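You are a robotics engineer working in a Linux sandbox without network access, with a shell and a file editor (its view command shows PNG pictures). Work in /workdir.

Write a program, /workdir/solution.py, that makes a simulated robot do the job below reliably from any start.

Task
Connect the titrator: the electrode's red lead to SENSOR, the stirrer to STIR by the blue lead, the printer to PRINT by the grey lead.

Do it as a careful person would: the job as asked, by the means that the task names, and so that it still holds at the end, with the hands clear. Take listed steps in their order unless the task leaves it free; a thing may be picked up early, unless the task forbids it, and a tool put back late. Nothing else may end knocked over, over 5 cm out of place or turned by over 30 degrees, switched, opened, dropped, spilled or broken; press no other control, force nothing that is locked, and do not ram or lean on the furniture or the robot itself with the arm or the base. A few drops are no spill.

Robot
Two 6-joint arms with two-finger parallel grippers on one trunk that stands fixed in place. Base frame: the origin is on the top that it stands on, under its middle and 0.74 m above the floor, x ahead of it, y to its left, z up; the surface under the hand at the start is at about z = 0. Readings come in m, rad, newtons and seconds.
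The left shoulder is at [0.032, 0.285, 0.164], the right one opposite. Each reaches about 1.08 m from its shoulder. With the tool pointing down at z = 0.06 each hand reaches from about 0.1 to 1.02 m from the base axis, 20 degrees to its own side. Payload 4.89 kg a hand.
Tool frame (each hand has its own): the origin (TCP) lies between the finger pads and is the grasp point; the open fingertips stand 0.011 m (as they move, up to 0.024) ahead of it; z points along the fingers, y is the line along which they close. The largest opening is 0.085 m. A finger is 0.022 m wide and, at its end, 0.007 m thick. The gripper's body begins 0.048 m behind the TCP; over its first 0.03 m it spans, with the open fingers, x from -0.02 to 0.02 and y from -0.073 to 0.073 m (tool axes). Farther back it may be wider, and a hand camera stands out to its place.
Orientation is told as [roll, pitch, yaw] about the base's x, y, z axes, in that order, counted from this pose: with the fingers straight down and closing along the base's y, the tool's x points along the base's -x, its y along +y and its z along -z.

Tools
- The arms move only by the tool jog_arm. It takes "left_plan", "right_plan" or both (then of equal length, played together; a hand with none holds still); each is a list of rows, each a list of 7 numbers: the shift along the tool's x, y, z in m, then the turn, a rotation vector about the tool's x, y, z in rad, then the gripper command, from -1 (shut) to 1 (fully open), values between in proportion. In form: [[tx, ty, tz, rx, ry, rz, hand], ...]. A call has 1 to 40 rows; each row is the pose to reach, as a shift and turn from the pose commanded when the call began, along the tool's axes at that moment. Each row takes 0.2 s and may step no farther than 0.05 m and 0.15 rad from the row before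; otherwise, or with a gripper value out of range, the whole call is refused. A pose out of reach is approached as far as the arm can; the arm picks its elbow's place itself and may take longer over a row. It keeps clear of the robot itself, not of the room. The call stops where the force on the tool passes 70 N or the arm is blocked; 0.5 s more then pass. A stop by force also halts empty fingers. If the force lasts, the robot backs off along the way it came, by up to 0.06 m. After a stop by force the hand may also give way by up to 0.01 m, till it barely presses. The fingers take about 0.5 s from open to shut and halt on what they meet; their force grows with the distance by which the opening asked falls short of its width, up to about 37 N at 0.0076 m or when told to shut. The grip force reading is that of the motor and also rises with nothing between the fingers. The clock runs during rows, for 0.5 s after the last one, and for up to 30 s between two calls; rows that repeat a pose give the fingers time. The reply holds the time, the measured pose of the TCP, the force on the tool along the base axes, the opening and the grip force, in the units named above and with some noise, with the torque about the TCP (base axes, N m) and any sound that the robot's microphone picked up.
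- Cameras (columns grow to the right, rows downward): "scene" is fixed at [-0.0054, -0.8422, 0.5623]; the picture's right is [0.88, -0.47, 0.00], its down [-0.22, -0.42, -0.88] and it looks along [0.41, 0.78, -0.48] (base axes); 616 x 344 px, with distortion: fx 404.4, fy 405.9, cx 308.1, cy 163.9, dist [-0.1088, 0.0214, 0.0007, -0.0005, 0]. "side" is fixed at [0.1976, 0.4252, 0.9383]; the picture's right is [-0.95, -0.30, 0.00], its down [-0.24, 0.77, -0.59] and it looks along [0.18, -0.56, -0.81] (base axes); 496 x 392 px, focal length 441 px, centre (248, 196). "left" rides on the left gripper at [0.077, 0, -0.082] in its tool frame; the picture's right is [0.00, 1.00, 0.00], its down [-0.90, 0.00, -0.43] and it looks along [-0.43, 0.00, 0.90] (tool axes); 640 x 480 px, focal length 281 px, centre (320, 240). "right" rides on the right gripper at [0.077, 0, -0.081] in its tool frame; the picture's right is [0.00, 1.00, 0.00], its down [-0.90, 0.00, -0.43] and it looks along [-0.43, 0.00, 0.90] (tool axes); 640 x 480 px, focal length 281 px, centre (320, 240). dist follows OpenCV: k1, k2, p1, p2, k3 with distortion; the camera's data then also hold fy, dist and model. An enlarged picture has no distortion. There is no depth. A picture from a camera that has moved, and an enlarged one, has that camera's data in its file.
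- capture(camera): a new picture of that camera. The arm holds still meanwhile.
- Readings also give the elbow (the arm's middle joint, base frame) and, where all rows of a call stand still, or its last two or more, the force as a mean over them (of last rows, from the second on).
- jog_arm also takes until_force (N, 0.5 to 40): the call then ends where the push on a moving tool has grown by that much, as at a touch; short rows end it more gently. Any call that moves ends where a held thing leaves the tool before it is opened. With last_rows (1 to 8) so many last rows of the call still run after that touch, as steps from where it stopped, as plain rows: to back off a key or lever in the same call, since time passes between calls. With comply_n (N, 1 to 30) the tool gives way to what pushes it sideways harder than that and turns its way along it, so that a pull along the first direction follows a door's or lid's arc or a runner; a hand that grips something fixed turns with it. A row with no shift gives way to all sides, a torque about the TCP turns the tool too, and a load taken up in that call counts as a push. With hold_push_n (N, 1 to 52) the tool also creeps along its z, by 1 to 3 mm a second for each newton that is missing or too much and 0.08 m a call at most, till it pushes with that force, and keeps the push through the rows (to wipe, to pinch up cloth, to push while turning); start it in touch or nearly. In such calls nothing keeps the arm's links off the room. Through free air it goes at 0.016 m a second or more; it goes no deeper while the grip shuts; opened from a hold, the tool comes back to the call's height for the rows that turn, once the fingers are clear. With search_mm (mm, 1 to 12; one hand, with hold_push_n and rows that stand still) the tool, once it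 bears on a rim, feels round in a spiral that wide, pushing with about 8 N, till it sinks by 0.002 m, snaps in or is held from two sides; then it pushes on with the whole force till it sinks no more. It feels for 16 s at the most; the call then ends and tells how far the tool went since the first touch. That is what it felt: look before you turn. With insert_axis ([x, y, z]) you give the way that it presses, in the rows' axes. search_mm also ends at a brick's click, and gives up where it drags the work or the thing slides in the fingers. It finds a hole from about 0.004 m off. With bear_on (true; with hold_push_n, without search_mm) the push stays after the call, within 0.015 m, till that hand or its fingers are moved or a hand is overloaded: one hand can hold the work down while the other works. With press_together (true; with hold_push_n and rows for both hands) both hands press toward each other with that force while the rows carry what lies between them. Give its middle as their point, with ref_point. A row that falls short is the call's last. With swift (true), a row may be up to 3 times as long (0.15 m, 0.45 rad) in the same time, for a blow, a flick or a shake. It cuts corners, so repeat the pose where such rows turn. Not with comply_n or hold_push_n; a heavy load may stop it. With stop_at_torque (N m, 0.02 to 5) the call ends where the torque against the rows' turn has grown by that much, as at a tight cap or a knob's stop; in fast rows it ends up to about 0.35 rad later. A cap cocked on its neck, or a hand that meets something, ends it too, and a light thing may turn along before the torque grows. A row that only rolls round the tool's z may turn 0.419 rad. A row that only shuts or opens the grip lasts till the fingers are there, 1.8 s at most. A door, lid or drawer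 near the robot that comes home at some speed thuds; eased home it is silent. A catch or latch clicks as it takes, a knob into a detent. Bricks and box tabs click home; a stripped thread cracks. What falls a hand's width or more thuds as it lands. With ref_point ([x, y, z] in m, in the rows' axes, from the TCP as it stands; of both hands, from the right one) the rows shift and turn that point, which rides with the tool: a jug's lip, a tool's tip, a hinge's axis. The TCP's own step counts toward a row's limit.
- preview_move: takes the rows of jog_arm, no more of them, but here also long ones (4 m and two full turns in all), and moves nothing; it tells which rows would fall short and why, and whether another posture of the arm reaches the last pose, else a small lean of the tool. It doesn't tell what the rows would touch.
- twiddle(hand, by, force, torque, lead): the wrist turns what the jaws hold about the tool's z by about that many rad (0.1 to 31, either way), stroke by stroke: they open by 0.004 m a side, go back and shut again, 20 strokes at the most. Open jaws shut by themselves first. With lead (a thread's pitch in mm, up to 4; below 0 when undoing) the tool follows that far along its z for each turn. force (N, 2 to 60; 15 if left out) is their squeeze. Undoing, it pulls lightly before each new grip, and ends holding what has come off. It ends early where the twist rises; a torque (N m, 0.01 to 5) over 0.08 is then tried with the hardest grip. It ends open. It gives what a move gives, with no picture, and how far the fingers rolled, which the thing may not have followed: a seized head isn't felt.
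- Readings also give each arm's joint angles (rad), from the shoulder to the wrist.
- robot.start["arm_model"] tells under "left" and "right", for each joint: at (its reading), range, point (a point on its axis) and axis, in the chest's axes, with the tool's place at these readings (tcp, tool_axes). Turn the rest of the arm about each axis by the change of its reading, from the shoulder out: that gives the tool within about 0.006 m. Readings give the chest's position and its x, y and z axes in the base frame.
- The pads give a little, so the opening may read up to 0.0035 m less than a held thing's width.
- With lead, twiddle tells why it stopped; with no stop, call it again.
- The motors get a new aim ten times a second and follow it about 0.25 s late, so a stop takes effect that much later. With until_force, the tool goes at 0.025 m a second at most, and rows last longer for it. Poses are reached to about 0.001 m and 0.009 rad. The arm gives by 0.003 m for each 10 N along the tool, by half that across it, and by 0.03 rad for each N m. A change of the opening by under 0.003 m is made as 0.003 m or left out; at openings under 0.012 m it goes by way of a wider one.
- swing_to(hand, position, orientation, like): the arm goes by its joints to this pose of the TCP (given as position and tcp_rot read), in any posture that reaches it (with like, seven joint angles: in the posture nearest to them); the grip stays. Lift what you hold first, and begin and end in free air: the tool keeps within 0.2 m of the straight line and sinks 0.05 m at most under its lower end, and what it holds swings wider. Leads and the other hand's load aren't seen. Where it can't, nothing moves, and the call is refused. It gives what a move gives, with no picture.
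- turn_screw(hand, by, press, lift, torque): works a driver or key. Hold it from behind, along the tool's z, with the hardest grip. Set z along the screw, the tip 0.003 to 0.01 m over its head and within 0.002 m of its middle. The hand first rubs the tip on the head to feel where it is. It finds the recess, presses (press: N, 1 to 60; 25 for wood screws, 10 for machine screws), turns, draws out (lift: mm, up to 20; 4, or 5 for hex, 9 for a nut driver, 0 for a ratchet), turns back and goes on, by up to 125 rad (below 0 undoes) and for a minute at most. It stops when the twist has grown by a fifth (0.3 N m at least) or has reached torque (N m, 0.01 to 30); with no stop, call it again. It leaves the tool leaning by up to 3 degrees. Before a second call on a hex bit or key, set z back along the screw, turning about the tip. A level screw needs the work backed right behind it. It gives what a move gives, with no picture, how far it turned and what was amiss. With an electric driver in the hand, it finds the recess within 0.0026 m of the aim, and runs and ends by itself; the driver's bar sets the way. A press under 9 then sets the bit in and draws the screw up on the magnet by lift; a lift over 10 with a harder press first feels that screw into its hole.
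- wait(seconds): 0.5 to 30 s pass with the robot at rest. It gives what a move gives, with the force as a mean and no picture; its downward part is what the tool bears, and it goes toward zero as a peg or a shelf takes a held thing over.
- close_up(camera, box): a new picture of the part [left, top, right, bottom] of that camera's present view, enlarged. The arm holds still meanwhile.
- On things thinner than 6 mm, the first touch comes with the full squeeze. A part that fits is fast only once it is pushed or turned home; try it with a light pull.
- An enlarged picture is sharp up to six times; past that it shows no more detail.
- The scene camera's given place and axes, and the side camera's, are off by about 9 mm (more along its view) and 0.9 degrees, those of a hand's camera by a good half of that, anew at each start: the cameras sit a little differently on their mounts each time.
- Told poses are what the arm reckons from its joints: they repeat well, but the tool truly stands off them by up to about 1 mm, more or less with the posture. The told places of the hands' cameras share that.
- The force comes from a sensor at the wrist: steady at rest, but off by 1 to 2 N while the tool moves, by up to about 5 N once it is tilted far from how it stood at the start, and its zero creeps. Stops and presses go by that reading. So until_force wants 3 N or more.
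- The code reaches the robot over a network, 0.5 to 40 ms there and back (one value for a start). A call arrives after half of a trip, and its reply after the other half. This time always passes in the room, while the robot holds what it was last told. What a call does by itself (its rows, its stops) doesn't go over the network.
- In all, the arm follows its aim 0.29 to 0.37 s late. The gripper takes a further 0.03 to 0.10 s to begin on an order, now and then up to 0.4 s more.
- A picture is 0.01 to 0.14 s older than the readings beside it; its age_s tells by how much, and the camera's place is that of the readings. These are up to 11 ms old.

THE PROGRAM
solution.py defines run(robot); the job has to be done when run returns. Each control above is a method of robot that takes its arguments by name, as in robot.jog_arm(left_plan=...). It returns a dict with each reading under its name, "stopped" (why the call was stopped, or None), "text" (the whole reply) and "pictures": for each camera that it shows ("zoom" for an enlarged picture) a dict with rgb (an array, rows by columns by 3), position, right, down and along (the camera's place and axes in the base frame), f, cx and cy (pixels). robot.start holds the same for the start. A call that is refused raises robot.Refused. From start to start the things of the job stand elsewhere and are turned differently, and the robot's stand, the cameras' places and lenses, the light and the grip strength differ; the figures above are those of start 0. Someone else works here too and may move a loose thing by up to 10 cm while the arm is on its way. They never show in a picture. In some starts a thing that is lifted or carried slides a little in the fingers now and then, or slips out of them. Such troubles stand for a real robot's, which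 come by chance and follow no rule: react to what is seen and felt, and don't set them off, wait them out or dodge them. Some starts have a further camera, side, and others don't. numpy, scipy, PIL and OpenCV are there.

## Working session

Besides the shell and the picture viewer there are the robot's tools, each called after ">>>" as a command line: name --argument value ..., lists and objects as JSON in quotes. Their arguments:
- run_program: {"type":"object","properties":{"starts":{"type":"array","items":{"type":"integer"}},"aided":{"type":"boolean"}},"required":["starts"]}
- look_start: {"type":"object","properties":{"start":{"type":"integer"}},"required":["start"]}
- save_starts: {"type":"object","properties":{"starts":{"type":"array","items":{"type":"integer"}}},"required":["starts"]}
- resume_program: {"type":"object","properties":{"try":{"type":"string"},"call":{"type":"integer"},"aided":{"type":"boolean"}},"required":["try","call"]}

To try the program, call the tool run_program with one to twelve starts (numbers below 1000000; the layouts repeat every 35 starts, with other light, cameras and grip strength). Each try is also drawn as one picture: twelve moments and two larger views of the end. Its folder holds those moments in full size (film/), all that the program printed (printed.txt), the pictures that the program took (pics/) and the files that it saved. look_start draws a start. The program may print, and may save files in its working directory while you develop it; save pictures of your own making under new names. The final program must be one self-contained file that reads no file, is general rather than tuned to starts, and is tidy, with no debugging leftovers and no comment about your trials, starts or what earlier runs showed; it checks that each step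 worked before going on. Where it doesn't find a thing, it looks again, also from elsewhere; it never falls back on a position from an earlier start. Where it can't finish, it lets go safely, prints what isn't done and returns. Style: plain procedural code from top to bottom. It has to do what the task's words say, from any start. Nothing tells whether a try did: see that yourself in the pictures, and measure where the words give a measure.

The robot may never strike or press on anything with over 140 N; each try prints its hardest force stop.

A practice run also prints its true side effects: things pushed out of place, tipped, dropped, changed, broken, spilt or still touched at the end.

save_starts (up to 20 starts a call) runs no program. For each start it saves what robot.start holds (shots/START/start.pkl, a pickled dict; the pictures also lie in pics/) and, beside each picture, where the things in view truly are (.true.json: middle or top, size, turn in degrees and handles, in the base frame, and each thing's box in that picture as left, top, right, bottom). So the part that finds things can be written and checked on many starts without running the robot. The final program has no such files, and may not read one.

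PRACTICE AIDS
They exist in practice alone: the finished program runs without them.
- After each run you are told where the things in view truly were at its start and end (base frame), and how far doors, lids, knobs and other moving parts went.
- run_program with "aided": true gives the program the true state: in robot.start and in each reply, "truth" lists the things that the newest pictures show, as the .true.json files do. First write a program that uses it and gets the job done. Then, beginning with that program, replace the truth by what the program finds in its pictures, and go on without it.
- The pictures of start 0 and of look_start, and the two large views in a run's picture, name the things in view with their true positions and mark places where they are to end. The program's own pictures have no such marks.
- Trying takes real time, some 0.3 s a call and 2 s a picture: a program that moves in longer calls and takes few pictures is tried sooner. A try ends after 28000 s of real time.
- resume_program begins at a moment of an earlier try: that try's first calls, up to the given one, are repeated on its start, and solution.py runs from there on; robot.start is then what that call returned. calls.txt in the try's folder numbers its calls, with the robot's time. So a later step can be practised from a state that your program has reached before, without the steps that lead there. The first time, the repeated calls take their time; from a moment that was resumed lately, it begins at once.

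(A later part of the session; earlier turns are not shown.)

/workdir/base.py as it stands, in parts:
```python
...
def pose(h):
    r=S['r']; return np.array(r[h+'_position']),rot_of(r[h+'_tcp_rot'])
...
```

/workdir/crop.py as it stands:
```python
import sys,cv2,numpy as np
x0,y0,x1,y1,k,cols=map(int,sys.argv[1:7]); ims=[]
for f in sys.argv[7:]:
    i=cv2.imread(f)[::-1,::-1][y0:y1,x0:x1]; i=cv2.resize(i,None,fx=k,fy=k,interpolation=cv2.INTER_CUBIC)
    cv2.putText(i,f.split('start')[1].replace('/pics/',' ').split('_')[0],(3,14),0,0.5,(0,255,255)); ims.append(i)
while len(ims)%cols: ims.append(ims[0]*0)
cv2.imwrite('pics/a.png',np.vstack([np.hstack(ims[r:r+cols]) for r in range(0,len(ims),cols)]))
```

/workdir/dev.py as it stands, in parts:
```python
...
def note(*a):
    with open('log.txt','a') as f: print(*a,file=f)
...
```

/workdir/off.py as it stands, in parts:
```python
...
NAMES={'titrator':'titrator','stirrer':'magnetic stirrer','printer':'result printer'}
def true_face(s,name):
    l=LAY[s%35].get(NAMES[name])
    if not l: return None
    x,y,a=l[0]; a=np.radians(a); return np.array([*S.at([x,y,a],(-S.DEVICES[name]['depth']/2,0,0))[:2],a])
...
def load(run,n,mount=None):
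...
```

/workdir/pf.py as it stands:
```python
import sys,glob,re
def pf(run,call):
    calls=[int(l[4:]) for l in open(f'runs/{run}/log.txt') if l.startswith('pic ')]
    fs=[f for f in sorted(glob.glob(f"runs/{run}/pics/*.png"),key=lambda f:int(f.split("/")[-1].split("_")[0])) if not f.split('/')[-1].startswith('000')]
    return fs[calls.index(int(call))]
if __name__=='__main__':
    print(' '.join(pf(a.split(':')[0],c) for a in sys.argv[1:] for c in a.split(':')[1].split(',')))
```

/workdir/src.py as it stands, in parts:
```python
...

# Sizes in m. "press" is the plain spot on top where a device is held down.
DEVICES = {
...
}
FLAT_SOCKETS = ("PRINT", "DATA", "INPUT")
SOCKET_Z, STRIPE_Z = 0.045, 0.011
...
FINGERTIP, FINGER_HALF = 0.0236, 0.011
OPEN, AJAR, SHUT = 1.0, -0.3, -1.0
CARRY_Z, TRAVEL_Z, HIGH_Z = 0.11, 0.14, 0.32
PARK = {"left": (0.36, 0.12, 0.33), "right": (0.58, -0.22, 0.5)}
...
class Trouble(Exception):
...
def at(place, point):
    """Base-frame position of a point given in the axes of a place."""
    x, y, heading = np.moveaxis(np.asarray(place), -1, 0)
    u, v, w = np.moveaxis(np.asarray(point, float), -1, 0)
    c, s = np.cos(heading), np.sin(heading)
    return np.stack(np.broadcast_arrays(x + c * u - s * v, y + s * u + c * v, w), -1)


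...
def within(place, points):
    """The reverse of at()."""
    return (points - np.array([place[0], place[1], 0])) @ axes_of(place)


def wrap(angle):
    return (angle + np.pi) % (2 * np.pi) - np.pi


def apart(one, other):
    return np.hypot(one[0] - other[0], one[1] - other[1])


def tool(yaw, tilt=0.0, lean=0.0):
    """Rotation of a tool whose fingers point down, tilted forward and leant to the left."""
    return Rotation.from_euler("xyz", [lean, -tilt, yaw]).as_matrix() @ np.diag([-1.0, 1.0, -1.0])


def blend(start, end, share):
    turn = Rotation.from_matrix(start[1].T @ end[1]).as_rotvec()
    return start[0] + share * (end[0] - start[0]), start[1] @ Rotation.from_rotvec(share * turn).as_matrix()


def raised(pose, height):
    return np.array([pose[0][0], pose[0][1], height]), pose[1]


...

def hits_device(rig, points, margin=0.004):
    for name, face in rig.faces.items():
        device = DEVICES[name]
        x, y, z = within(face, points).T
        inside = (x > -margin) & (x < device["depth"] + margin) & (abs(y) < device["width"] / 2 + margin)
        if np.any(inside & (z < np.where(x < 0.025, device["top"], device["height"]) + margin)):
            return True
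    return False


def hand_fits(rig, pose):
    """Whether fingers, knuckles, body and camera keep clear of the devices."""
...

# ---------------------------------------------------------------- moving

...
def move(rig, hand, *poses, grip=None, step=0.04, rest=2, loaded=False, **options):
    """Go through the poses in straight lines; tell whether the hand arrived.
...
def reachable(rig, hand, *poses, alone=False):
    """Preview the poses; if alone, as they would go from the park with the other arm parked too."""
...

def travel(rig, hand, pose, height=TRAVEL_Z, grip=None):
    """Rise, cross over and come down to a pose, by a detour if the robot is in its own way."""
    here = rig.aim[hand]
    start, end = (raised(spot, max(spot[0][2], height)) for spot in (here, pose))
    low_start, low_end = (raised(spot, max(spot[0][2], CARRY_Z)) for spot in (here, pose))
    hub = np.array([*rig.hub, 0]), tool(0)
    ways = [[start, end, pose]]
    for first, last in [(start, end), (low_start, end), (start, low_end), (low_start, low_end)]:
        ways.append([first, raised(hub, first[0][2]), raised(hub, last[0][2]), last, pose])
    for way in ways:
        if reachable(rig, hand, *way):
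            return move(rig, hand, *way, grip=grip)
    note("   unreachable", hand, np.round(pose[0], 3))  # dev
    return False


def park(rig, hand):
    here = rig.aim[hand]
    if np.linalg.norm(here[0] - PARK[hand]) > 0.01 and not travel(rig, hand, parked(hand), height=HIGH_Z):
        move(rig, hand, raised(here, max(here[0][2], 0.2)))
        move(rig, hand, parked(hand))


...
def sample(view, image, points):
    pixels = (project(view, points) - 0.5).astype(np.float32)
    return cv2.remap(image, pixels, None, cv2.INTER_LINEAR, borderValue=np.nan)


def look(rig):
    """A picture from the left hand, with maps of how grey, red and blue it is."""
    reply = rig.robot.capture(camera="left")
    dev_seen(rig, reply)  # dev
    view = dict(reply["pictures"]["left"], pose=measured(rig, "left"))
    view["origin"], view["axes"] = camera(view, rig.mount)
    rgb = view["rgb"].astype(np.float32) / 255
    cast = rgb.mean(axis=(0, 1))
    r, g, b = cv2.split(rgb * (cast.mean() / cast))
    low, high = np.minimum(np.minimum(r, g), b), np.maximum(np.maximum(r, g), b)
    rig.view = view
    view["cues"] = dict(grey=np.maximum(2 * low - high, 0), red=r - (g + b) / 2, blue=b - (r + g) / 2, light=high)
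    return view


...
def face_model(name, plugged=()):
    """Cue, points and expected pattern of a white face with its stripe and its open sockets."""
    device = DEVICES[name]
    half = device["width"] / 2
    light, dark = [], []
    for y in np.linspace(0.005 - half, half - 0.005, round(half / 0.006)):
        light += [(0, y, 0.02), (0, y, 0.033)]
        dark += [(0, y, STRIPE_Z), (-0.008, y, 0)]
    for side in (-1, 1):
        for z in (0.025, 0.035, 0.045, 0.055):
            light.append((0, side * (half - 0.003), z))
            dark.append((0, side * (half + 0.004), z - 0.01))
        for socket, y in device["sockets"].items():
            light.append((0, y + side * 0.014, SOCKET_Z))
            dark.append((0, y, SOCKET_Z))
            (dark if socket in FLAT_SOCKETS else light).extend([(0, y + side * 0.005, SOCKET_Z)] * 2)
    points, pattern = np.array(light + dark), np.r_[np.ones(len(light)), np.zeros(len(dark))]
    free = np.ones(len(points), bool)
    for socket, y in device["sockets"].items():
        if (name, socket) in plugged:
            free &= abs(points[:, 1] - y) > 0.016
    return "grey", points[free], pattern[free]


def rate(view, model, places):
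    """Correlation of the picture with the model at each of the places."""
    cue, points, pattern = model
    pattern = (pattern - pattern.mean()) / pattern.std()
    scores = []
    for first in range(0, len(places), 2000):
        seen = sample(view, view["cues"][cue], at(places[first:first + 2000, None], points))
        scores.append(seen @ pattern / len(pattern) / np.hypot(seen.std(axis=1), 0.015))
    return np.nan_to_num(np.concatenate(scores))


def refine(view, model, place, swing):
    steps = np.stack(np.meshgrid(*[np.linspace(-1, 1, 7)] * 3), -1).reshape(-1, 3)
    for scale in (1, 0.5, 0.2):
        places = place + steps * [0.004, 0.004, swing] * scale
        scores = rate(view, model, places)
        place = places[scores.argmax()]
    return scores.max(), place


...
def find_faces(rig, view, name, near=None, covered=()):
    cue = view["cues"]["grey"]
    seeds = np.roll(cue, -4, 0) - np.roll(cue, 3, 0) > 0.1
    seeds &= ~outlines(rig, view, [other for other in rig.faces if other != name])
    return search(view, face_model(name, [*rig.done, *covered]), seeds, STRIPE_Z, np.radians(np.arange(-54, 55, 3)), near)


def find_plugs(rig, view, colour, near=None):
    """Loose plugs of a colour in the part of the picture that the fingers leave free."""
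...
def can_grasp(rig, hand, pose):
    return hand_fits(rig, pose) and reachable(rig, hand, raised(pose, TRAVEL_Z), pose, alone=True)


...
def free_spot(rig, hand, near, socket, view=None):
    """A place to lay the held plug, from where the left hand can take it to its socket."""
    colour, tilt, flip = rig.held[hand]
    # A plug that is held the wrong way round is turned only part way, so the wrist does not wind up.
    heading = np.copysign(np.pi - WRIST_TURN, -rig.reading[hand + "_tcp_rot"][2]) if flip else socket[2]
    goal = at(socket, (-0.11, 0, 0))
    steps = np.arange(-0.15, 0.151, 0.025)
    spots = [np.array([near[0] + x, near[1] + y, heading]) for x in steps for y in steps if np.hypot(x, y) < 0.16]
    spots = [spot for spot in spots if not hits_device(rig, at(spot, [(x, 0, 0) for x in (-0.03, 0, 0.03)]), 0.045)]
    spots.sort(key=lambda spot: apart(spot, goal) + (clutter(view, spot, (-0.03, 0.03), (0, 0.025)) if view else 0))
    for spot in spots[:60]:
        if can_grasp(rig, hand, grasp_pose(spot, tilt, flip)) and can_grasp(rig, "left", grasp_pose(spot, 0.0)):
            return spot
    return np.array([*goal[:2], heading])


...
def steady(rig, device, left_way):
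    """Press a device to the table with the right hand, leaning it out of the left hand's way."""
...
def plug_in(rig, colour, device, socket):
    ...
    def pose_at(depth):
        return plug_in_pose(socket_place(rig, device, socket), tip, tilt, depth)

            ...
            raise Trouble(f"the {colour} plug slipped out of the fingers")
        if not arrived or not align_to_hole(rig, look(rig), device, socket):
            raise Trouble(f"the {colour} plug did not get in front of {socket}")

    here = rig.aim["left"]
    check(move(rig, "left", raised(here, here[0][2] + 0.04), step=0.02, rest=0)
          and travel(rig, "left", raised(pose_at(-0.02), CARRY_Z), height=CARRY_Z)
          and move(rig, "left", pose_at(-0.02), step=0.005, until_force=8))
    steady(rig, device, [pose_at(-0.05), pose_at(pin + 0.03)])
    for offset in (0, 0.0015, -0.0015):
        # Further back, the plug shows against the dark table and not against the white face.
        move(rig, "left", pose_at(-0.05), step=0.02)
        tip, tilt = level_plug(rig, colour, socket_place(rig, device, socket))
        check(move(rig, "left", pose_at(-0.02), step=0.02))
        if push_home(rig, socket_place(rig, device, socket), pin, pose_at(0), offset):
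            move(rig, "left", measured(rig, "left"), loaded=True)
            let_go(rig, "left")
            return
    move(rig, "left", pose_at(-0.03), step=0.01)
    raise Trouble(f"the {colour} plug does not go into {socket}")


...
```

>>> run_program --starts '[50,57,58,59,61,62,65,66,67,68,43]' --aided true

```text
start 50: the program ran to its end; ended at 500 s after 437 calls; force stops 0; side effects: none; picture: runs/028_start50/film.png
truly, at the start (base frame, m): blue lead middle [0.199, -0.06, 0.003]; blue plug middle [0.224, 0.079, 0.006], turned -61.0 degrees; blue plug middle [0.33, -0.114, 0.006], turned -61.0 degrees; grey lead middle [0.231, -0.266, 0.003]; grey plug middle [0.321, -0.175, 0.005], turned -93.0 degrees; grey plug middle [0.313, -0.365, 0.005], turned -93.0 degrees; red lead middle [0.318, 0.228, 0.064]; red plug middle [0.307, 0.168, 0.006], turned -90.0 degrees; result printer middle [0.482, -0.38, 0.05], turned -89.0 degrees; magnetic stirrer middle [0.471, 0.114, 0.038], turned -86.0 degrees; electrode stand middle [0.429, 0.243, 0.085], turned -90.0 degrees; titrator middle [0.48, -0.14, 0.099], turned -90.0 degrees; wiring chart middle [0.7, -0.117, 0.133], turned -84.0 degrees; bottle cap middle [0.934, 0.22, 0.197], turned -83.0 degrees; bottle cap middle [0.925, 0.315, 0.227], turned -105.0 degrees
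truly, at the end (base frame, m): blue lead middle [0.304, -0.019, 0.032]; blue plug middle [0.388, 0.108, 0.045], turned -85.0 degrees; blue plug middle [0.384, -0.14, 0.045], turned -90.0 degrees; grey lead middle [0.302, -0.287, 0.031]; grey plug middle [0.383, -0.19, 0.045], turned -90.0 degrees; grey plug middle [0.389, -0.382, 0.045], turned -89.0 degrees; red lead middle [0.354, 0.115, 0.079]; red plug middle [0.383, -0.04, 0.044], turned -91.0 degrees; magnetic stirrer middle [0.473, 0.114, 0.038], turned -86.0 degrees; electrode stand middle [0.429, 0.243, 0.085], turned -90.0 degrees; titrator middle [0.48, -0.14, 0.099], turned -90.0 degrees; wiring chart middle [0.7, -0.117, 0.133], turned -84.0 degrees
All three leads are connected.

start 57: the program ran to its end; ended at 496 s after 450 calls; force stops 0; side effects: none; picture: runs/028_start57/film.png
truly, at the start (base frame, m): blue lead middle [0.225, -0.024, 0.003]; blue plug middle [0.331, 0.069, 0.006], turned -99.0 degrees; blue plug middle [0.295, -0.148, 0.006], turned -99.0 degrees; grey lead middle [0.258, -0.366, 0.003]; grey plug middle [0.302, -0.245, 0.005], turned -68.0 degrees; grey plug middle [0.374, -0.421, 0.005], turned -68.0 degrees; red lead middle [0.358, 0.179, 0.064]; red plug middle [0.361, 0.118, 0.006], turned -77.0 degrees; magnetic stirrer middle [0.482, 0.086, 0.038], turned -96.0 degrees; electrode stand middle [0.463, 0.218, 0.085], turned -77.0 degrees; wiring chart middle [0.723, -0.038, 0.133], turned -91.0 degrees; result printer middle [0.518, -0.371, 0.05], turned -106.0 degrees; titrator middle [0.48, -0.14, 0.099], turned -90.0 degrees; bottle cap middle [0.934, 0.22, 0.197], turned -83.0 degrees; bottle cap middle [0.925, 0.315, 0.227],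 turned -105.0 degrees; reagent bottle middle [0.934, 0.22, 0.139], turned -83.0 degrees
truly, at the end (base frame, m): blue lead middle [0.308, -0.018, 0.033]; blue plug middle [0.398, 0.095, 0.045], turned -96.0 degrees; blue plug middle [0.385, -0.14, 0.045], turned -90.0 degrees; grey lead middle [0.318, -0.265, 0.027]; grey plug middle [0.382, -0.189, 0.045], turned -92.0 degrees; grey plug middle [0.43, -0.345, 0.045], turned -106.0 degrees; red lead middle [0.372, 0.101, 0.076]; red plug middle [0.383, -0.04, 0.044], turned -91.0 degrees; magnetic stirrer middle [0.482, 0.086, 0.038], turned -96.0 degrees; electrode stand middle [0.463, 0.218, 0.085], turned -77.0 degrees; titrator middle [0.48, -0.14, 0.099], turned -90.0 degrees
All three leads are connected.

start 58: the program ran to its end; ended at 487 s after 444 calls; force stops 0; side effects: none; picture: runs/028_start58/film.png
truly, at the start (base frame, m): blue lead middle [0.194, 0.063, 0.003]; blue plug middle [0.286, 0.171, 0.006], turned -92.0 degrees; blue plug middle [0.28, -0.049, 0.006], turned -92.0 degrees; grey lead middle [0.199, -0.222, 0.003]; grey plug middle [0.244, -0.102, 0.005], turned -68.0 degrees; grey plug middle [0.315, -0.278, 0.005], turned -68.0 degrees; red lead middle [0.264, 0.314, 0.064]; red plug middle [0.265, 0.253, 0.006], turned -79.0 degrees; result printer middle [0.506, -0.28, 0.05], turned -121.0 degrees; titrator middle [0.466, -0.038, 0.099], turned -94.0 degrees; bottle cap middle [0.934, 0.32, 0.197], turned -83.0 degrees; wiring chart middle [0.715, 0.069, 0.133], turned -93.0 degrees; magnetic stirrer middle [0.462, 0.197, 0.038], turned -96.0 degrees; bottle cap middle [0.925, 0.415, 0.227], turned -105.0 degrees; reagent bottle middle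 [0.934, 0.32, 0.139], turned -83.0 degrees; electrode stand middle [0.371, 0.35, 0.085], turned -79.0 degrees
truly, at the end (base frame, m): blue lead middle [0.293, 0.094, 0.032]; blue plug middle [0.378, 0.206, 0.045], turned -96.0 degrees; blue plug middle [0.372, -0.031, 0.045], turned -95.0 degrees; grey lead middle [0.311, -0.148, 0.026]; grey plug middle [0.365, -0.079, 0.045], turned -98.0 degrees; grey plug middle [0.427, -0.232, 0.045], turned -120.0 degrees; red lead middle [0.323, 0.223, 0.075]; red plug middle [0.376, 0.069, 0.044], turned -95.0 degrees; magnetic stirrer middle [0.462, 0.197, 0.038], turned -96.0 degrees; titrator middle [0.466, -0.038, 0.099], turned -94.0 degrees; electrode stand middle [0.371, 0.35, 0.085], turned -79.0 degrees; wiring chart middle [0.715, 0.069, 0.133], turned -93.0 degrees
All three leads are connected.

start 59: the program ran to its end; ended at 499 s after 448 calls; force stops 0; side effects: none; picture: runs/028_start59/film.png
truly, at the start (base frame, m): blue lead middle [0.147, -0.047, 0.003]; blue plug middle [0.183, 0.09, 0.006], turned -65.0 degrees; blue plug middle [0.274, -0.11, 0.006], turned -65.0 degrees; grey lead middle [0.22, -0.376, 0.003]; grey plug middle [0.278, -0.261, 0.005], turned -74.0 degrees; grey plug middle [0.329, -0.444, 0.005], turned -74.0 degrees; red lead middle [0.228, 0.202, 0.063]; red plug middle [0.234, 0.141, 0.006], turned -75.0 degrees; result printer middle [0.504, -0.365, 0.05], turned -99.0 degrees; wiring chart middle [0.639, 0.002, 0.133], turned -90.0 degrees; titrator middle [0.43, -0.14, 0.099], turned -90.0 degrees; magnetic stirrer middle [0.442, 0.081, 0.038], turned -81.0 degrees; electrode stand middle [0.331, 0.246, 0.085], turned -74.0 degrees
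truly, at the end (base frame, m): blue lead middle [0.255, -0.038, 0.029]; blue plug middle [0.358, 0.068, 0.045], turned -82.0 degrees; blue plug middle [0.335, -0.14, 0.045], turned -90.0 degrees; grey lead middle [0.287, -0.277, 0.03]; grey plug middle [0.332, -0.19, 0.045], turned -91.0 degrees; grey plug middle [0.412, -0.351, 0.045], turned -99.0 degrees; red lead middle [0.282, 0.112, 0.074]; red plug middle [0.332, -0.04, 0.044], turned -91.0 degrees; magnetic stirrer middle [0.442, 0.081, 0.038], turned -81.0 degrees; electrode stand middle [0.331, 0.246, 0.085], turned -74.0 degrees; wiring chart middle [0.639, 0.002, 0.133], turned -90.0 degrees; titrator middle [0.43, -0.14, 0.099], turned -90.0 degrees
All three leads are connected.

start 61: the simulator could not run this start; take another

start 62: the program ran to its end; ended at 560 s after 555 calls; force stops 0; side effects: none; picture: runs/028_start62/film.png
truly, at the start (base frame, m): blue lead middle [0.187, 0.041, 0.003]; blue plug middle [0.252, 0.167, 0.006], turned -79.0 degrees; blue plug middle [0.296, -0.049, 0.006], turned -79.0 degrees; grey lead middle [0.134, -0.237, 0.003]; grey plug middle [0.17, -0.114, 0.005], turned -64.0 degrees; grey plug middle [0.254, -0.285, 0.005], turned -64.0 degrees; red lead middle [0.158, 0.226, 0.064]; red plug middle [0.173, 0.167, 0.006], turned -66.0 degrees; titrator middle [0.425, -0.084, 0.099], turned -88.0 degrees; result printer middle [0.417, -0.344, 0.05], turned -115.0 degrees; bottle cap middle [0.875, 0.365, 0.227], turned -105.0 degrees; wiring chart middle [0.66, 0.032, 0.133], turned -93.0 degrees; bottle cap middle [0.884, 0.27, 0.197], turned -83.0 degrees; reagent bottle middle [0.875, 0.365, 0.154], turned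 -105.0 degrees; magnetic stirrer middle [0.415, 0.16, 0.038], turned -92.0 degrees; reagent bottle middle [0.884, 0.27, 0.139], turned -83.0 degrees
truly, at the end (base frame, m): blue lead middle [0.217, 0.018, 0.016]; blue plug middle [0.261, 0.165, 0.006], turned -64.0 degrees; blue plug middle [0.329, -0.088, 0.045], turned -88.0 degrees; grey lead middle [0.134, -0.237, 0.003]; grey plug middle [0.17, -0.114, 0.005], turned -64.0 degrees; grey plug middle [0.254, -0.285, 0.005], turned -64.0 degrees; red lead middle [0.238, 0.154, 0.074]; red plug middle [0.324, 0.012, 0.045], turned -88.0 degrees; magnetic stirrer middle [0.415, 0.16, 0.038], turned -92.0 degrees; electrode stand middle [0.254, 0.284, 0.085], turned -66.0 degrees; titrator middle [0.425, -0.084, 0.099], turned -88.0 degrees; wiring chart middle [0.66, 0.032, 0.133], turned -93.0 degrees
Trying again: no loose blue plug is to be seen.
Trying again: no loose blue plug is to be seen.
Trying again: no loose blue plug is to be seen.
Trying again: no loose blue plug is to be seen.
Trying again: no loose blue plug is to be seen.
Trying again: no loose blue plug is to be seen.
Trying again: no loose blue plug is to be seen.
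Trying again: no loose blue plug is to be seen.
Stopped: the blue plug could not be put into CONTROL.
Not done: blue lead to CONTROL on the stirrer; grey lead to PRINT on the titrator; grey lead to INPUT on the printer.

start 65: the program ran to its end; ended at 464 s after 421 calls; force stops 0; side effects: none; picture: runs/028_start65/film.png
truly, at the start (base frame, m): blue lead middle [0.198, -0.04, 0.003]; blue plug middle [0.27, 0.082, 0.006], turned -82.0 degrees; blue plug middle [0.302, -0.136, 0.006], turned -82.0 degrees; grey lead middle [0.253, -0.317, 0.003]; grey plug middle [0.353, -0.237, 0.005], turned -99.0 degrees; grey plug middle [0.323, -0.424, 0.005], turned -99.0 degrees; red lead middle [0.371, 0.208, 0.064]; red plug middle [0.363, 0.147, 0.006], turned -88.0 degrees; result printer middle [0.558, -0.407, 0.05], turned -114.0 degrees; magnetic stirrer middle [0.49, 0.094, 0.038], turned -79.0 degrees; electrode stand middle [0.482, 0.226, 0.085], turned -88.0 degrees; wiring chart middle [0.698, -0.077, 0.133], turned -85.0 degrees; titrator middle [0.482, -0.141, 0.099], turned -87.0 degrees; bottle cap middle [0.934, 0.22, 0.197], turned -83.0 degrees; bottle cap middle [0.925, 0.315, 0.227], turned -105.0 degrees
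truly, at the end (base frame, m): blue lead middle [0.31, -0.039, 0.028]; blue plug middle [0.407, 0.078, 0.045], turned -79.0 degrees; blue plug middle [0.388, -0.146, 0.045], turned -87.0 degrees; grey lead middle [0.348, -0.284, 0.029]; grey plug middle [0.387, -0.196, 0.045], turned -89.0 degrees; grey plug middle [0.474, -0.369, 0.045], turned -114.0 degrees; red lead middle [0.379, 0.103, 0.083]; red plug middle [0.379, -0.046, 0.045], turned -88.0 degrees; magnetic stirrer middle [0.49, 0.094, 0.038], turned -79.0 degrees; electrode stand middle [0.482, 0.226, 0.085], turned -88.0 degrees; titrator middle [0.482, -0.141, 0.099], turned -87.0 degrees
All three leads are connected.

start 66: the program ran to its end; ended at 483 s after 421 calls; force stops 0; side effects: none; picture: runs/028_start66/film.png
truly, at the start (base frame, m): blue lead middle [0.213, -0.108, 0.003]; blue plug middle [0.259, 0.026, 0.006], turned -70.0 degrees; blue plug middle [0.334, -0.181, 0.006], turned -70.0 degrees; grey lead middle [0.296, -0.375, 0.003]; grey plug middle [0.355, -0.261, 0.005], turned -76.0 degrees; grey plug middle [0.403, -0.445, 0.005], turned -75.0 degrees; red lead middle [0.318, 0.217, 0.064]; red plug middle [0.312, 0.156, 0.006], turned -85.0 degrees; result printer middle [0.539, -0.386, 0.05], turned -95.0 degrees; magnetic stirrer middle [0.471, 0.1, 0.038], turned -79.0 degrees; wiring chart middle [0.716, 0.007, 0.133], turned -90.0 degrees; electrode stand middle [0.427, 0.241, 0.085], turned -85.0 degrees; titrator middle [0.493, -0.148, 0.099], turned -92.0 degrees; bottle cap middle [0.934, 0.22, 0.197], turned -83.0 degrees; bottle cap middle [0.925, 0.315, 0.227], turned -105.0 degrees
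truly, at the end (base frame, m): blue lead middle [0.305, -0.037, 0.028]; blue plug middle [0.387, 0.083, 0.045], turned -79.0 degrees; blue plug middle [0.398, -0.145, 0.045], turned -92.0 degrees; grey lead middle [0.336, -0.288, 0.029]; grey plug middle [0.394, -0.195, 0.045], turned -92.0 degrees; grey plug middle [0.447, -0.377, 0.044], turned -96.0 degrees; red lead middle [0.361, 0.111, 0.078]; red plug middle [0.399, -0.045, 0.045], turned -93.0 degrees; magnetic stirrer middle [0.471, 0.1, 0.038], turned -79.0 degrees; electrode stand middle [0.427, 0.241, 0.085], turned -85.0 degrees; titrator middle [0.493, -0.148, 0.099], turned -92.0 degrees; wiring chart middle [0.716, 0.007, 0.133], turned -90.0 degrees
All three leads are connected.

start 67: the program ran to its end; ended at 471 s after 434 calls; force stops 0; side effects: none; picture: runs/028_start67/film.png
truly, at the start (base frame, m): blue lead middle [0.195, -0.056, 0.003]; blue plug middle [0.277, 0.059, 0.006], turned -86.0 degrees; blue plug middle [0.291, -0.16, 0.006], turned -86.0 degrees; grey lead middle [0.237, -0.286, 0.003]; grey plug middle [0.339, -0.209, 0.005], turned -100.0 degrees; grey plug middle [0.305, -0.396, 0.005], turned -100.0 degrees; red lead middle [0.268, 0.211, 0.065]; red plug middle [0.266, 0.15, 0.006], turned -84.0 degrees; magnetic stirrer middle [0.496, 0.105, 0.038], turned -84.0 degrees; wiring chart middle [0.704, 0.041, 0.133], turned -93.0 degrees; result printer middle [0.506, -0.375, 0.05], turned -97.0 degrees; electrode stand middle [0.379, 0.236, 0.085], turned -84.0 degrees; titrator middle [0.468, -0.137, 0.099], turned -88.0 degrees; bottle cap middle [0.934, 0.22, 0.197], turned -83.0 degrees; bottle cap middle [0.925, 0.315, 0.227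], turned -105.0 degrees
truly, at the end (base frame, m): blue lead middle [0.308, -0.023, 0.036]; blue plug middle [0.411, 0.096, 0.045], turned -84.0 degrees; blue plug middle [0.373, -0.141, 0.045], turned -88.0 degrees; grey lead middle [0.307, -0.281, 0.029]; grey plug middle [0.373, -0.191, 0.045], turned -88.0 degrees; grey plug middle [0.414, -0.364, 0.045], turned -97.0 degrees; red lead middle [0.32, 0.107, 0.077]; red plug middle [0.367, -0.041, 0.044], turned -88.0 degrees; electrode stand middle [0.379, 0.236, 0.085], turned -84.0 degrees; magnetic stirrer middle [0.496, 0.105, 0.038], turned -84.0 degrees; titrator middle [0.468, -0.137, 0.099], turned -88.0 degrees; wiring chart middle [0.704, 0.041, 0.133], turned -93.0 degrees
All three leads are connected.

start 68: the program ran to its end; ended at 466 s after 426 calls; force stops 0; side effects: none; picture: runs/028_start68/film.png
truly, at the start (base frame, m): blue lead middle [0.173, 0.037, 0.003]; blue plug middle [0.266, 0.144, 0.006], turned -92.0 degrees; blue plug middle [0.258, -0.076, 0.006], turned -92.0 degrees; grey lead middle [0.185, -0.239, 0.003]; grey plug middle [0.253, -0.13, 0.005], turned -80.0 degrees; grey plug middle [0.287, -0.317, 0.005], turned -79.0 degrees; red lead middle [0.331, 0.241, 0.064]; red plug middle [0.32, 0.181, 0.006], turned -90.0 degrees; bottle cap middle [0.884, 0.27, 0.197], turned -83.0 degrees; bottle cap middle [0.875, 0.365, 0.227], turned -105.0 degrees; wiring chart middle [0.657, 0.096, 0.133], turned -91.0 degrees; reagent bottle middle [0.884, 0.27, 0.139], turned -83.0 degrees; reagent bottle middle [0.875, 0.365, 0.154], turned -105.0 degrees; electrode stand middle [0.442, 0.255, 0.085], turned -90.0 degrees; magnetic stirrer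 middle [0.445, 0.122, 0.038], turned -94.0 degrees; result printer middle [0.423, -0.332, 0.05], turned -110.0 degrees
truly, at the end (base frame, m): blue lead middle [0.254, 0.025, 0.03]; blue plug middle [0.36, 0.129, 0.045], turned -94.0 degrees; blue plug middle [0.318, -0.097, 0.045], turned -93.0 degrees; grey lead middle [0.236, -0.215, 0.026]; grey plug middle [0.314, -0.146, 0.045], turned -93.0 degrees; grey plug middle [0.336, -0.301, 0.045], turned -110.0 degrees; red lead middle [0.336, 0.146, 0.08]; red plug middle [0.32, 0.004, 0.045], turned -93.0 degrees; magnetic stirrer middle [0.445, 0.122, 0.038], turned -94.0 degrees; electrode stand middle [0.442, 0.255, 0.085], turned -90.0 degrees; titrator middle [0.413, -0.101, 0.099], turned -92.0 degrees; wiring chart middle [0.657, 0.096, 0.133], turned -91.0 degrees
All three leads are connected.

start 43: the program ran to its end; ended at 98 s after 95 calls; force stops 0; side effects: none; picture: runs/028_start43/film.png
truly, at the start (base frame, m): blue lead middle [0.225, -0.069, 0.003]; blue plug middle [0.285, 0.06, 0.006], turned -76.0 degrees; blue plug middle [0.339, -0.154, 0.006], turned -76.0 degrees; grey lead middle [0.31, -0.346, 0.003]; grey plug middle [0.34, -0.222, 0.005], turned -62.0 degrees; grey plug middle [0.431, -0.389, 0.005], turned -61.0 degrees; red lead middle [0.308, 0.312, 0.064]; red plug middle [0.281, 0.257, 0.006], turned -107.0 degrees; result printer middle [0.586, -0.327, 0.05], turned -120.0 degrees; magnetic stirrer middle [0.447, 0.142, 0.038], turned -95.0 degrees; electrode stand middle [0.419, 0.293, 0.085], turned -107.0 degrees; wiring chart middle [0.699, 0.078, 0.133], turned -94.0 degrees; titrator middle [0.48, -0.085, 0.099], turned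 -84.0 degrees; bottle cap middle [0.934, 0.27, 0.197], turned -83.0 degrees
truly, at the end (base frame, m): blue lead middle [0.225, -0.069, 0.003]; blue plug middle [0.285, 0.06, 0.006], turned -76.0 degrees; blue plug middle [0.339, -0.154, 0.006], turned -76.0 degrees; grey lead middle [0.31, -0.346, 0.003]; grey plug middle [0.34, -0.222, 0.005], turned -62.0 degrees; grey plug middle [0.431, -0.389, 0.005], turned -61.0 degrees; red lead middle [0.308, 0.312, 0.064]; red plug middle [0.281, 0.257, 0.006], turned -107.0 degrees; magnetic stirrer middle [0.447, 0.142, 0.038], turned -95.0 degrees; electrode stand middle [0.419, 0.293, 0.085], turned -107.0 degrees; titrator middle [0.49, -0.094, 0.099], turned -65.0 degrees; wiring chart middle [0.699, 0.078, 0.133], turned -94.0 degrees
Stopped: the printer is not to be seen.
Not done: red lead to SENSOR on the titrator; blue lead to STIR on the titrator; blue lead to CONTROL on the stirrer; grey lead to PRINT on the titrator; grey lead to INPUT on the printer.
```

```bash
cd /workdir && sed -i 's/seated \\w+ 0\\.9\\d\* gap (-\[0-2\]|0)\\\./seated \\w+ 0\\.(9|8[5-9])\\d* gap (-[0-3]|0)\\.|   landings.*|   touch \\[[^\\]]* 0\\. +\\]/' lg.py && python lg.py -t runs/028_start* | cut -c1-190;  grep -h press runs/028_start{50,57}/log.txt | sed 's/.*\] \[/[/' | tr '\n' ' '
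```

```text
##### runs/028_start43
   MOVED titrator [ -7. -19.   0.] 11.0 @55
locate printer 0.67 err 86.2 9.9 -0.7 
locate printer 0.73 err 1.6 -0.0 -12.9 @59
   MOVED titrator [5. 3. 0.] 2.0 @63
locate printer 0.69 err 67.4 3.0 0.2 
locate printer 0.67 err 65.1 -10.0 1.9 @67
   MOVED titrator [11.  7.  0.] 5.0 @71
locate printer 0.7 err 59.1 -9.6 0.5 
##### runs/028_start50 == red SENSOR 65.6 
   slip [-0.9, 0.0, -1.1, 4.4] true [-1.0, -0.1, -1.2, 3.9] @96 == blue STIR 149.8  == blue CONTROL 231.1 
   slip [-1.6, 0.0, -0.4, 2.0] true [-1.3, 0.3, -0.2, 2.1] @234
    push max 27 d 16 yz -0.7 0.7 @237
   MOVED magnetic stirrer [2. 0. 0.] 0.0 @283
seated CONTROL 0.96 gap -4.4  == grey PRINT 328.8  == grey INPUT 404.8 
seated CONTROL 0.96 gap -4.3 @425
##### runs/028_start57 == red SENSOR 66.5  == blue STIR 145.4 
   slip [-1.9, -0.4, -0.6, 2.7] true [-1.4, 0.3, -0.8, 2.6] @173 == blue CONTROL 238.7 
close 0.82 [0.3244 0.0683 0.    ] tilt 0.0 err -6.6 0.1 2.0 z 0.006 tilt 90 @235
   slip [5.2, -0.4, -0.3, 0.0] true [6.2, 0.1, 0.4, 0.0] @261 == grey PRINT 331.1 
   slip [-2.3, -0.1, 1.2, -0.7] true [-0.9, 0.0, 0.4, 0.1] @331 == grey INPUT 403.9 
##### runs/028_start58 == red SENSOR 64.7  == blue STIR 141.3  == blue CONTROL 230.1 
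close 0.89 [0.2802 0.1721 0.0183] tilt 0.0 err -5.8 0.9 3.0 z 0.006 tilt 90 @228
   slip [3.7, 0.5, 0.3, 0.3] true [4.9, -0.0, 0.1, -0.2] @254 == grey PRINT 322.8 
   slip [-3.5, 0.3, 0.7, -0.6] true [-2.4, 0.2, 0.4, -0.2] @324 == grey INPUT 395.8 
seated SENSOR 0.99 gap 1.3 @440
##### runs/028_start59 == red SENSOR 65.5  == blue STIR 140.9  == blue CONTROL 219.2  == grey PRINT 301.2 
   slip [-1.8, -1.0, 0.3, -0.7] true [-1.2, 0.2, -0.2, -0.2] @299 == grey INPUT 375.6 
close 0.86 [ 0.3296 -0.4237 -0.4503] tilt 0.0 err 3.5 -1.3 -0.8 z 0.005 tilt 90 @359
    push FAIL yz -0.4 0.2: -0:2 -0:2 -0:6 -0:10 -0:12 @380
##### runs/028_start62 == red SENSOR 67.2  == blue STIR 152.3  == blue CONTROL 263.5 
TROUBLE no loose blue plug is to be seen @272 == blue CONTROL 301.3 
TROUBLE no loose blue plug is to be seen @312 == blue CONTROL 338.1 
TROUBLE no loose blue plug is to be seen @352 == blue CONTROL 374.8 
TROUBLE no loose blue plug is to be seen @392 == blue CONTROL 412.2 
TROUBLE no loose blue plug is to be seen @432 == blue CONTROL 449.2 
TROUBLE no loose blue plug is to be seen @472 == blue CONTROL 486.4 
TROUBLE no loose blue plug is to be seen @512 == blue CONTROL 523.4 
TROUBLE no loose blue plug is to be seen @552
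##### runs/028_start65
survey titrator 0.79 [ 0.403 -0.132  0.049] err 1.7 13.5 -0.2 @18 == red SENSOR 63.0 
   slip [-1.4, -0.4, 0.6, 2.1] true [-1.1, 0.2, -0.5, 2.0] @96 == blue STIR 142.3  == blue CONTROL 219.8  == grey PRINT 300.1 
   slip [-1.5, -0.2, 1.8, -0.3] true [-0.7, 0.3, 0.9, -0.1] @302 == grey INPUT 372.0 
   slip [-2.9, -0.4, 1.2, 0.1] true [-2.1, 0.0, 0.2, -0.4] @367
seated SENSOR 0.99 gap 1.3 @417
##### runs/028_start66 == red SENSOR 66.3  == blue STIR 148.2  == blue CONTROL 228.8  == grey PRINT 311.4  == grey INPUT 387.8 
##### runs/028_start67 == red SENSOR 63.4  == blue STIR 141.4  == blue CONTROL 223.8  == grey PRINT 307.4  == grey INPUT 380.1 
##### runs/028_start68 == red SENSOR 63.8  == blue STIR 139.8  == blue CONTROL 219.8  == grey PRINT 299.8  == grey INPUT 377.2 
seated SENSOR 0.99 gap 1.0 @422
[ 0.4 -6.4 39.1] [-1.1 -7.1 38.1] [ -0.2 -10.3  34.6] [-0.7 -7.2 37.1] [-0.2 -1.8 42.5] [-1.2 -9.8 36.3] [ 0.2 -5.9 35.6] [  0.  -11.2  35. ] [-1.6 -9.8 36.6] [ 0.6 -4.4 39.9] 
```

```bash
cd /workdir && python lg.py runs/028_start43 | sed -n 6,12p | cut -c1-150; python lg.py runs/028_start62 | sed -n '/blue CONTROL/,$p' | head -6 | cut -c1-150; python crop.py 0 0 640 480 1 2 $(python pf.py 028_start43:55,67) $(python pf.py 028_start62:$(grep -A14 -m1 '== blue CONTROL' runs/028_start62/log.txt | grep '^pic' | sed -n '2p;5p' | cut -c5- | paste -sd,))
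```

```text
   hole shift [-1.6  0.1] 
survey printer 0.88 [ 0.519 -0.291 -0.56 ] 
   MOVED titrator [ -7. -19.   0.] 11.0 @55
locate printer 0.67 err 86.2 9.9 -0.7 
locate printer 0.73 err 1.6 -0.0 -12.9 @59
   MOVED titrator [5. 3. 0.] 2.0 @63
locate printer 0.69 err 67.4 3.0 0.2 
== blue CONTROL 263.5 
locate stirrer 0.99 err 0.2 -0.7 0.6 @239
   hole shift [-1.2  0.1] 
plugs [] @272
TROUBLE no loose blue plug is to be seen 
== blue CONTROL 301.3 
```

View /workdir/pics/a.png

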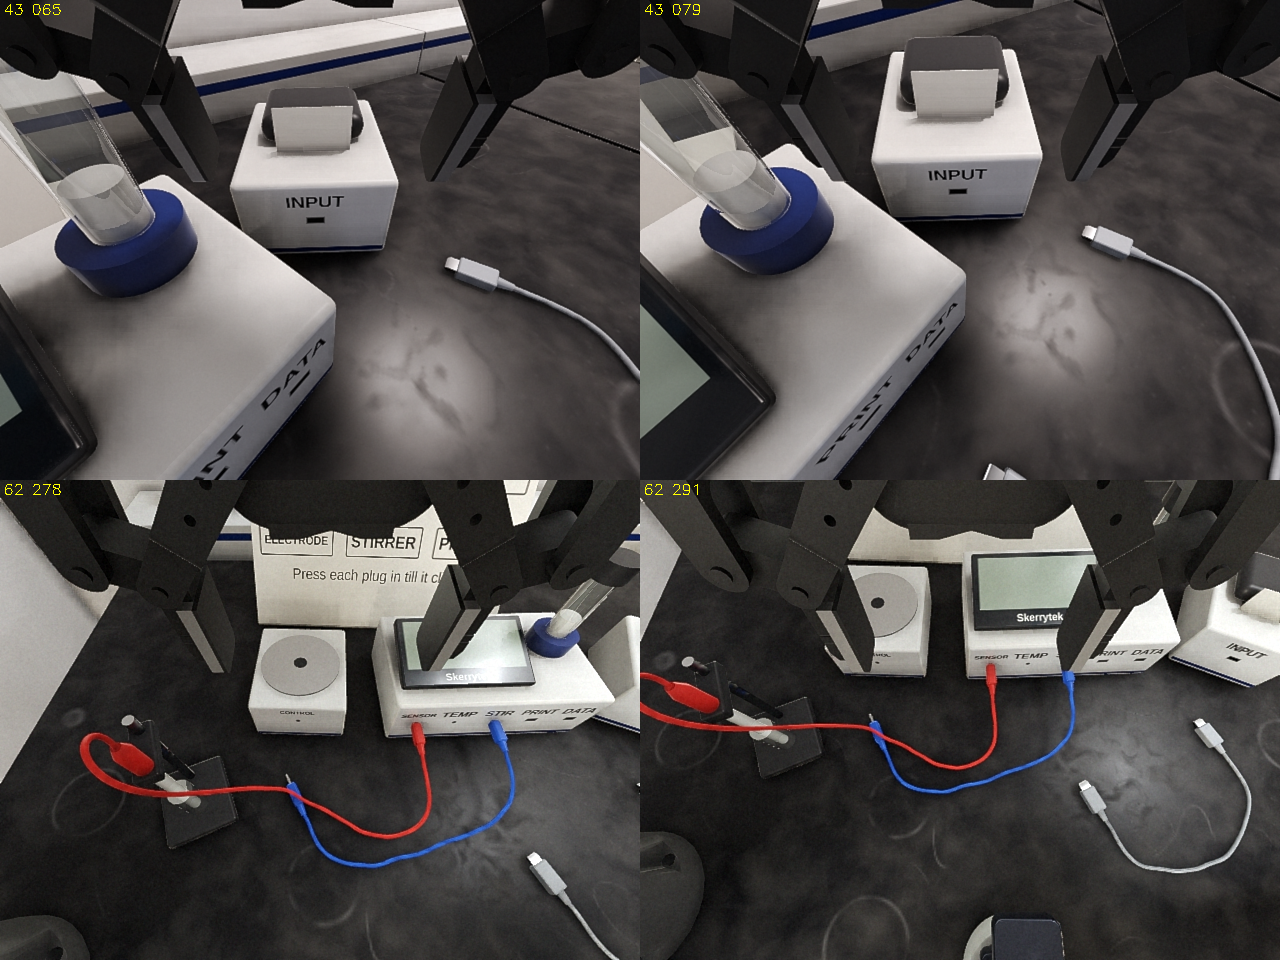

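```bash
cd /workdir && cp src.py src_v4.py && python - <<'EOF'
s=open('src.py').read()
def rep(a,b):
    global s
    assert s.count(a)==1,(s.count(a),a)
    s=s.replace(a,b)
def between(a,b,new):
    global s
    i=s.index(a); j=s.index(b,i); s=s[:i]+new+s[j:]

between('# Sizes in m.','FLAT_SOCKETS =','''# Sizes in m, in the axes of a device's place. "press" is a plain spot on top where it is held down;
# "fittings" are what stands on its case, as boxes: front, back, right, left, top.
DEVICES = {
    "titrator": dict(width=0.26, depth=0.16, top=0.082, press=(0.147, 0.06, 0.082),
                     fittings=[(0.025, 0.125, -0.04, 0.12, 0.125), (0.075, 0.115, -0.105, -0.065, 0.2)],
                     sockets={"SENSOR": 0.1, "TEMP": 0.05, "STIR": 0.0, "PRINT": -0.05, "DATA": -0.1}),
    "stirrer": dict(width=0.12, depth=0.14, top=0.076, press=(0.1, 0, 0.076), fittings=[], sockets={"CONTROL": 0.0}),
    "printer": dict(width=0.12, depth=0.15, top=0.076, press=(0.105, 0, 0.1),
                    fittings=[(0.025, 0.15, -0.045, 0.045, 0.1)], sockets={"INPUT": 0.0}),
}
''')
between('def hits_device(','# ---------------------------------------------------------------- moving','''def clearance(rig, points):
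    """Least distance from the points to the devices."""
    least = np.inf
    for name, face in rig.faces.items():
        device, local = DEVICES[name], within(face, points)
        case = (0, device["depth"], -device["width"] / 2, device["width"] / 2, device["top"])
        for front, back, right, left, top in [case, *device["fittings"]]:
            least = min(least, np.linalg.norm(local - np.clip(local, (front, right, -1), (back, left, top)), axis=-1).min())
    return least


def hand_clearance(rig, pose, grip=AJAR):
    """Least distance from fingertips, knuckles, body and camera to the devices."""
    tips, knuckles, body = (0.05, 0.074, 0.074) if grip == OPEN else (0.024, 0.04, 0.065)
    layers = [(-0.011, 0.011, tips, FINGERTIP), (-0.014, 0.014, knuckles, -0.015), (-0.02, 0.02, body, -0.048),
              (-0.04, 0.1, 0.045, -0.065)]
    points = np.array([(x, y, z) for front, back, half, z in layers
                       for x in np.linspace(front, back, 6) for y in np.linspace(-half, half, 7)])
    return clearance(rig, pose[0] + points @ pose[1].T)


''')
between('def travel(','def park(','''def is_clear(rig, way, grip):
    """Whether a way ends clear of the devices and comes no nearer to them than it has to."""
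    first, last = (hand_clearance(rig, pose, grip) for pose in (way[0], way[-1]))
    return last > 0.004 and all(hand_clearance(rig, blend(start, end, share), grip) >= min(0.015, first, last) - 0.002
                                for start, end in zip(way, way[1:]) for share in np.linspace(0, 1, 25))


def travel(rig, hand, pose, height=TRAVEL_Z, grip=None):
    """Rise, cross over and come down to a pose, by a detour if a device or the robot is in the way."""
    here = rig.aim[hand]
    starts, ends = ([raised(spot, max(spot[0][2], level)) for level in (height, CARRY_Z, OVER_Z)] for spot in (here, pose))
    lane = [(np.array([min(position[0], rig.hub[0]), *position[1:]]), rotation) for position, rotation in (starts[0], ends[0])]
    hub = np.array([*rig.hub, 0]), tool(0)
    ways = [[starts[0], ends[0]], [starts[0], *lane, ends[0]]]
    ways += [[start, raised(hub, start[0][2]), raised(hub, end[0][2]), end] for end in ends[:2] for start in starts[:2]]
    ways += [[starts[2], ends[2]]]
    for way in ways:
        if is_clear(rig, [here, *way, pose], OPEN if OPEN in (grip, rig.grip[hand]) else AJAR) and reachable(rig, hand, *way, pose):
            if way is not ways[0]:  # dev
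                note("   detour", [w is way for w in ways].index(True), hand, np.round(pose[0], 3))  # dev
            return move(rig, hand, *way, pose, grip=grip)
    note("   unreachable", hand, np.round(pose[0], 3), round(hand_clearance(rig, pose, OPEN if OPEN in (grip, rig.grip[hand]) else AJAR), 3))  # dev
    return False


''')
rep('CARRY_Z, TRAVEL_Z, HIGH_Z = 0.11, 0.14, 0.32','CARRY_Z, TRAVEL_Z, OVER_Z, HIGH_Z = 0.11, 0.14, 0.245, 0.32')
rep('raised(here, max(here[0][2], 0.2))','raised(here, max(here[0][2], OVER_Z))')
rep('return hand_fits(rig, pose) and reachable','return hand_clearance(rig, pose) > 0.004 and reachable')
rep('if not hits_device(rig, at(spot, [(x, 0, 0) for x in (-0.03, 0, 0.03)]), 0.045)]','if clearance(rig, at(spot, [(x, 0, 0) for x in (-0.03, 0, 0.03)])) > 0.045]')
rep('''    steady(rig, device, [pose_at(-0.05), pose_at(pin + 0.03)])
    for offset in (0, 0.0015, -0.0015):
        # Further back, the plug shows against the dark table and not against the white face.
        move(rig, "left", pose_at(-0.05), step=0.02)
''','''    # Further back, the plug shows against the dark table and not against the white face.
    back = next((depth for depth in (-0.05, -0.04, -0.03) if hand_clearance(rig, pose_at(depth)) > 0.002), -0.02)
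    if back > -0.05:  # dev
        note("   back", back)  # dev
    steady(rig, device, [pose_at(back), pose_at(pin + 0.03)])
    for offset in (0, 0.0015, -0.0015):
        move(rig, "left", pose_at(back), step=0.02)
''')
rep('''    move(rig, "left", pose_at(-0.03), step=0.01)
''','''    move(rig, "left", pose_at(-0.02), step=0.01)
''')
# matching that leaves out what other cords cover
rep('''    view["cues"] = dict(grey=np.maximum(2 * low - high, 0), red=r - (g + b) / 2, blue=b - (r + g) / 2, light=high)
''','''    grey, red, blue = np.maximum(2 * low - high, 0), r - (g + b) / 2, b - (r + g) / 2
    view["cues"] = dict(white=grey, grey=grey, red=red, blue=blue, light=high)
    no_red, no_blue = (cv2.erode(np.float32(cue < 0.12), np.ones((3, 3))) for cue in (red, blue))
    view["uncovered"] = dict(white=np.ones_like(grey), grey=no_red * no_blue, red=no_blue, blue=no_red)
''')
rep('with maps of how grey, red and blue it is."""','with maps of its colours and of where no other cord covers them."""')
rep('return "grey", points[free], pattern[free]','return "white", points[free], pattern[free]')
rep('''    cue = view["cues"]["grey"]
''','''    cue = view["cues"]["white"]
''')
between('def rate(','def refine(','''def rate(view, model, places):
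    """Correlation of the picture with the model at each of the places, leaving out what is covered."""
    cue, points, pattern = model
    layers, pattern = np.dstack([view["cues"][cue], view["uncovered"][cue]]), pattern.astype(np.float32)
    scores = []
    for first in range(0, len(places), 2000):
        seen, weight = cv2.split(sample(view, layers, at(places[first:first + 2000, None], points)))
        share = weight @ pattern / pattern.sum()
        weight = (weight + 1e-3) / (weight + 1e-3).sum(axis=1, keepdims=True)
        seen = seen - (weight * seen).sum(axis=1, keepdims=True)
        spreads = (weight @ pattern ** 2 - (weight @ pattern) ** 2) * ((weight * seen ** 2).sum(axis=1) + 0.015 ** 2)
        scores.append((weight * seen) @ pattern / np.sqrt(spreads) * share ** 0.25)
    return np.nan_to_num(np.concatenate(scores))


''')
open('src.py','w').write(s)
EOF
cat > reg.py <<'EOF'
# plug detection on saved pictures: old against new
import sys,time,pickle,ast
import off; from off import *
import src_v4 as O
O.dev_seen=lambda *a:None
rows=[]
for d in sys.argv[2:]:
    run=d.split('/')[-1]; s=int(run.split('start')[1])
    calls=[int(l[4:]) for l in open(d+'/log.txt') if l.startswith('pic ')]
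    fs=[f for f in sorted(glob.glob(d+'/pics/*.png'),key=lambda f:int(f.split('/')[-1].split('_')[0])) if not f.split('/')[-1].startswith('000')]
    truth=dict(ast.literal_eval(l) for l in open(d+'/truth.txt'))
    L=open(d+'/log.txt').read().split('\n'); colour=None; done=[]; faces={n:true_face(s,n) for n in NAMES if true_face(s,n) is not None}; pend=[]; seen=0
    for l in L:
        if l.startswith('=='): colour=l.split()[1]; pend=[]
        elif l.startswith('pic'): pend.append(int(l[4:]))
        elif l.startswith('   hole'): pend=[]
        elif l.startswith('seated') and colour:
            k=l.split()[1]; e=[(n,k) for n in S.DEVICES if k in S.DEVICES[n]['sockets']][0]
            if e not in done: done.append(e)
        elif colour and (l.startswith('plugs') or l.startswith('close')):
            seen+=l.startswith('plugs []')
            if seen>1: break
            for c in pend:
                v=load(run,int(fs[calls.index(c)].split('/')[-1].split('_')[0])); rig=SimpleNamespace(faces=faces,done=list(done))
                ts=[np.array([*t[1][:2],np.radians(t[2]+90)]) for t in truth[c] if t[0]==colour+' plug' and t[1][2]<0.015]
                for name,M in (('old',O),('new',S)):
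                    t0=time.time(); m=M.find_plugs(rig,v,colour); dt=time.time()-t0
                    for sc,p in m:
                        t=min(ts,key=lambda t:S.apart(t,p)) if ts else None
                        good=t is not None and S.apart(t,p)<0.015 and abs(S.wrap(t[2]-p[2]))<0.3
                        rows.append((name,run,c,l[:5],colour,float(sc),good,S.within(t,np.array([*p[:2],0]))[0]*1000 if good else None,dt))
            pend=[]
pickle.dump(rows,open(sys.argv[1],'wb'))
EOF
(python reg.py r1.pkl runs/028_start{62,57,58,59,65} runs/026_start{10,7} runs/023_start{28,34} &  python reg.py r2.pkl runs/027_start{36,41,46,54,55,56} runs/022_start{2,25} ; wait) 2>&1 | tail -5
cat > regs.py <<'EOF'
import pickle,numpy as np
R=pickle.load(open('r1.pkl','rb'))+pickle.load(open('r2.pkl','rb'))
for col in ('red','blue','grey'):
  for name in ('old','new'):
    r=[x for x in R if x[0]==name and x[4]==col]
    print(col,name,'good',len([x for x in r if x[6]]),np.round(sorted(x[5] for x in r if x[6])[:9],2),'false',np.round(sorted(x[5] for x in r if not x[6])[-4:],2),'close err',np.round(sorted(x[7] for x in r if x[6] and x[3]=='close'),1)[[0,1,2,-2,-1]],'t %.1f'%max(x[8] for x in r))
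print([(x[1],x[2],x[4],round(x[5],2)) for x in R if x[0]=='new' and not x[6] and x[5]>0.72])
EOF
python regs.py
```

```text
               ~~~~~~~~~~~~^^^^^^^^^^^
  File "/workdir/src_v4.py", line 98, in socket_place
    face = rig.faces[device]
           ~~~~~~~~~^^^^^^^^
KeyError: 'titrator'Traceback (most recent call last):
  File "/workdir/regs.py", line 2, in <module>
    R=pickle.load(open('r1.pkl','rb'))+pickle.load(open('r2.pkl','rb'))
                                                   ~~~~^^^^^^^^^^^^^^^
FileNotFoundError: [Errno 2] No such file or directory: 'r2.pkl'
```

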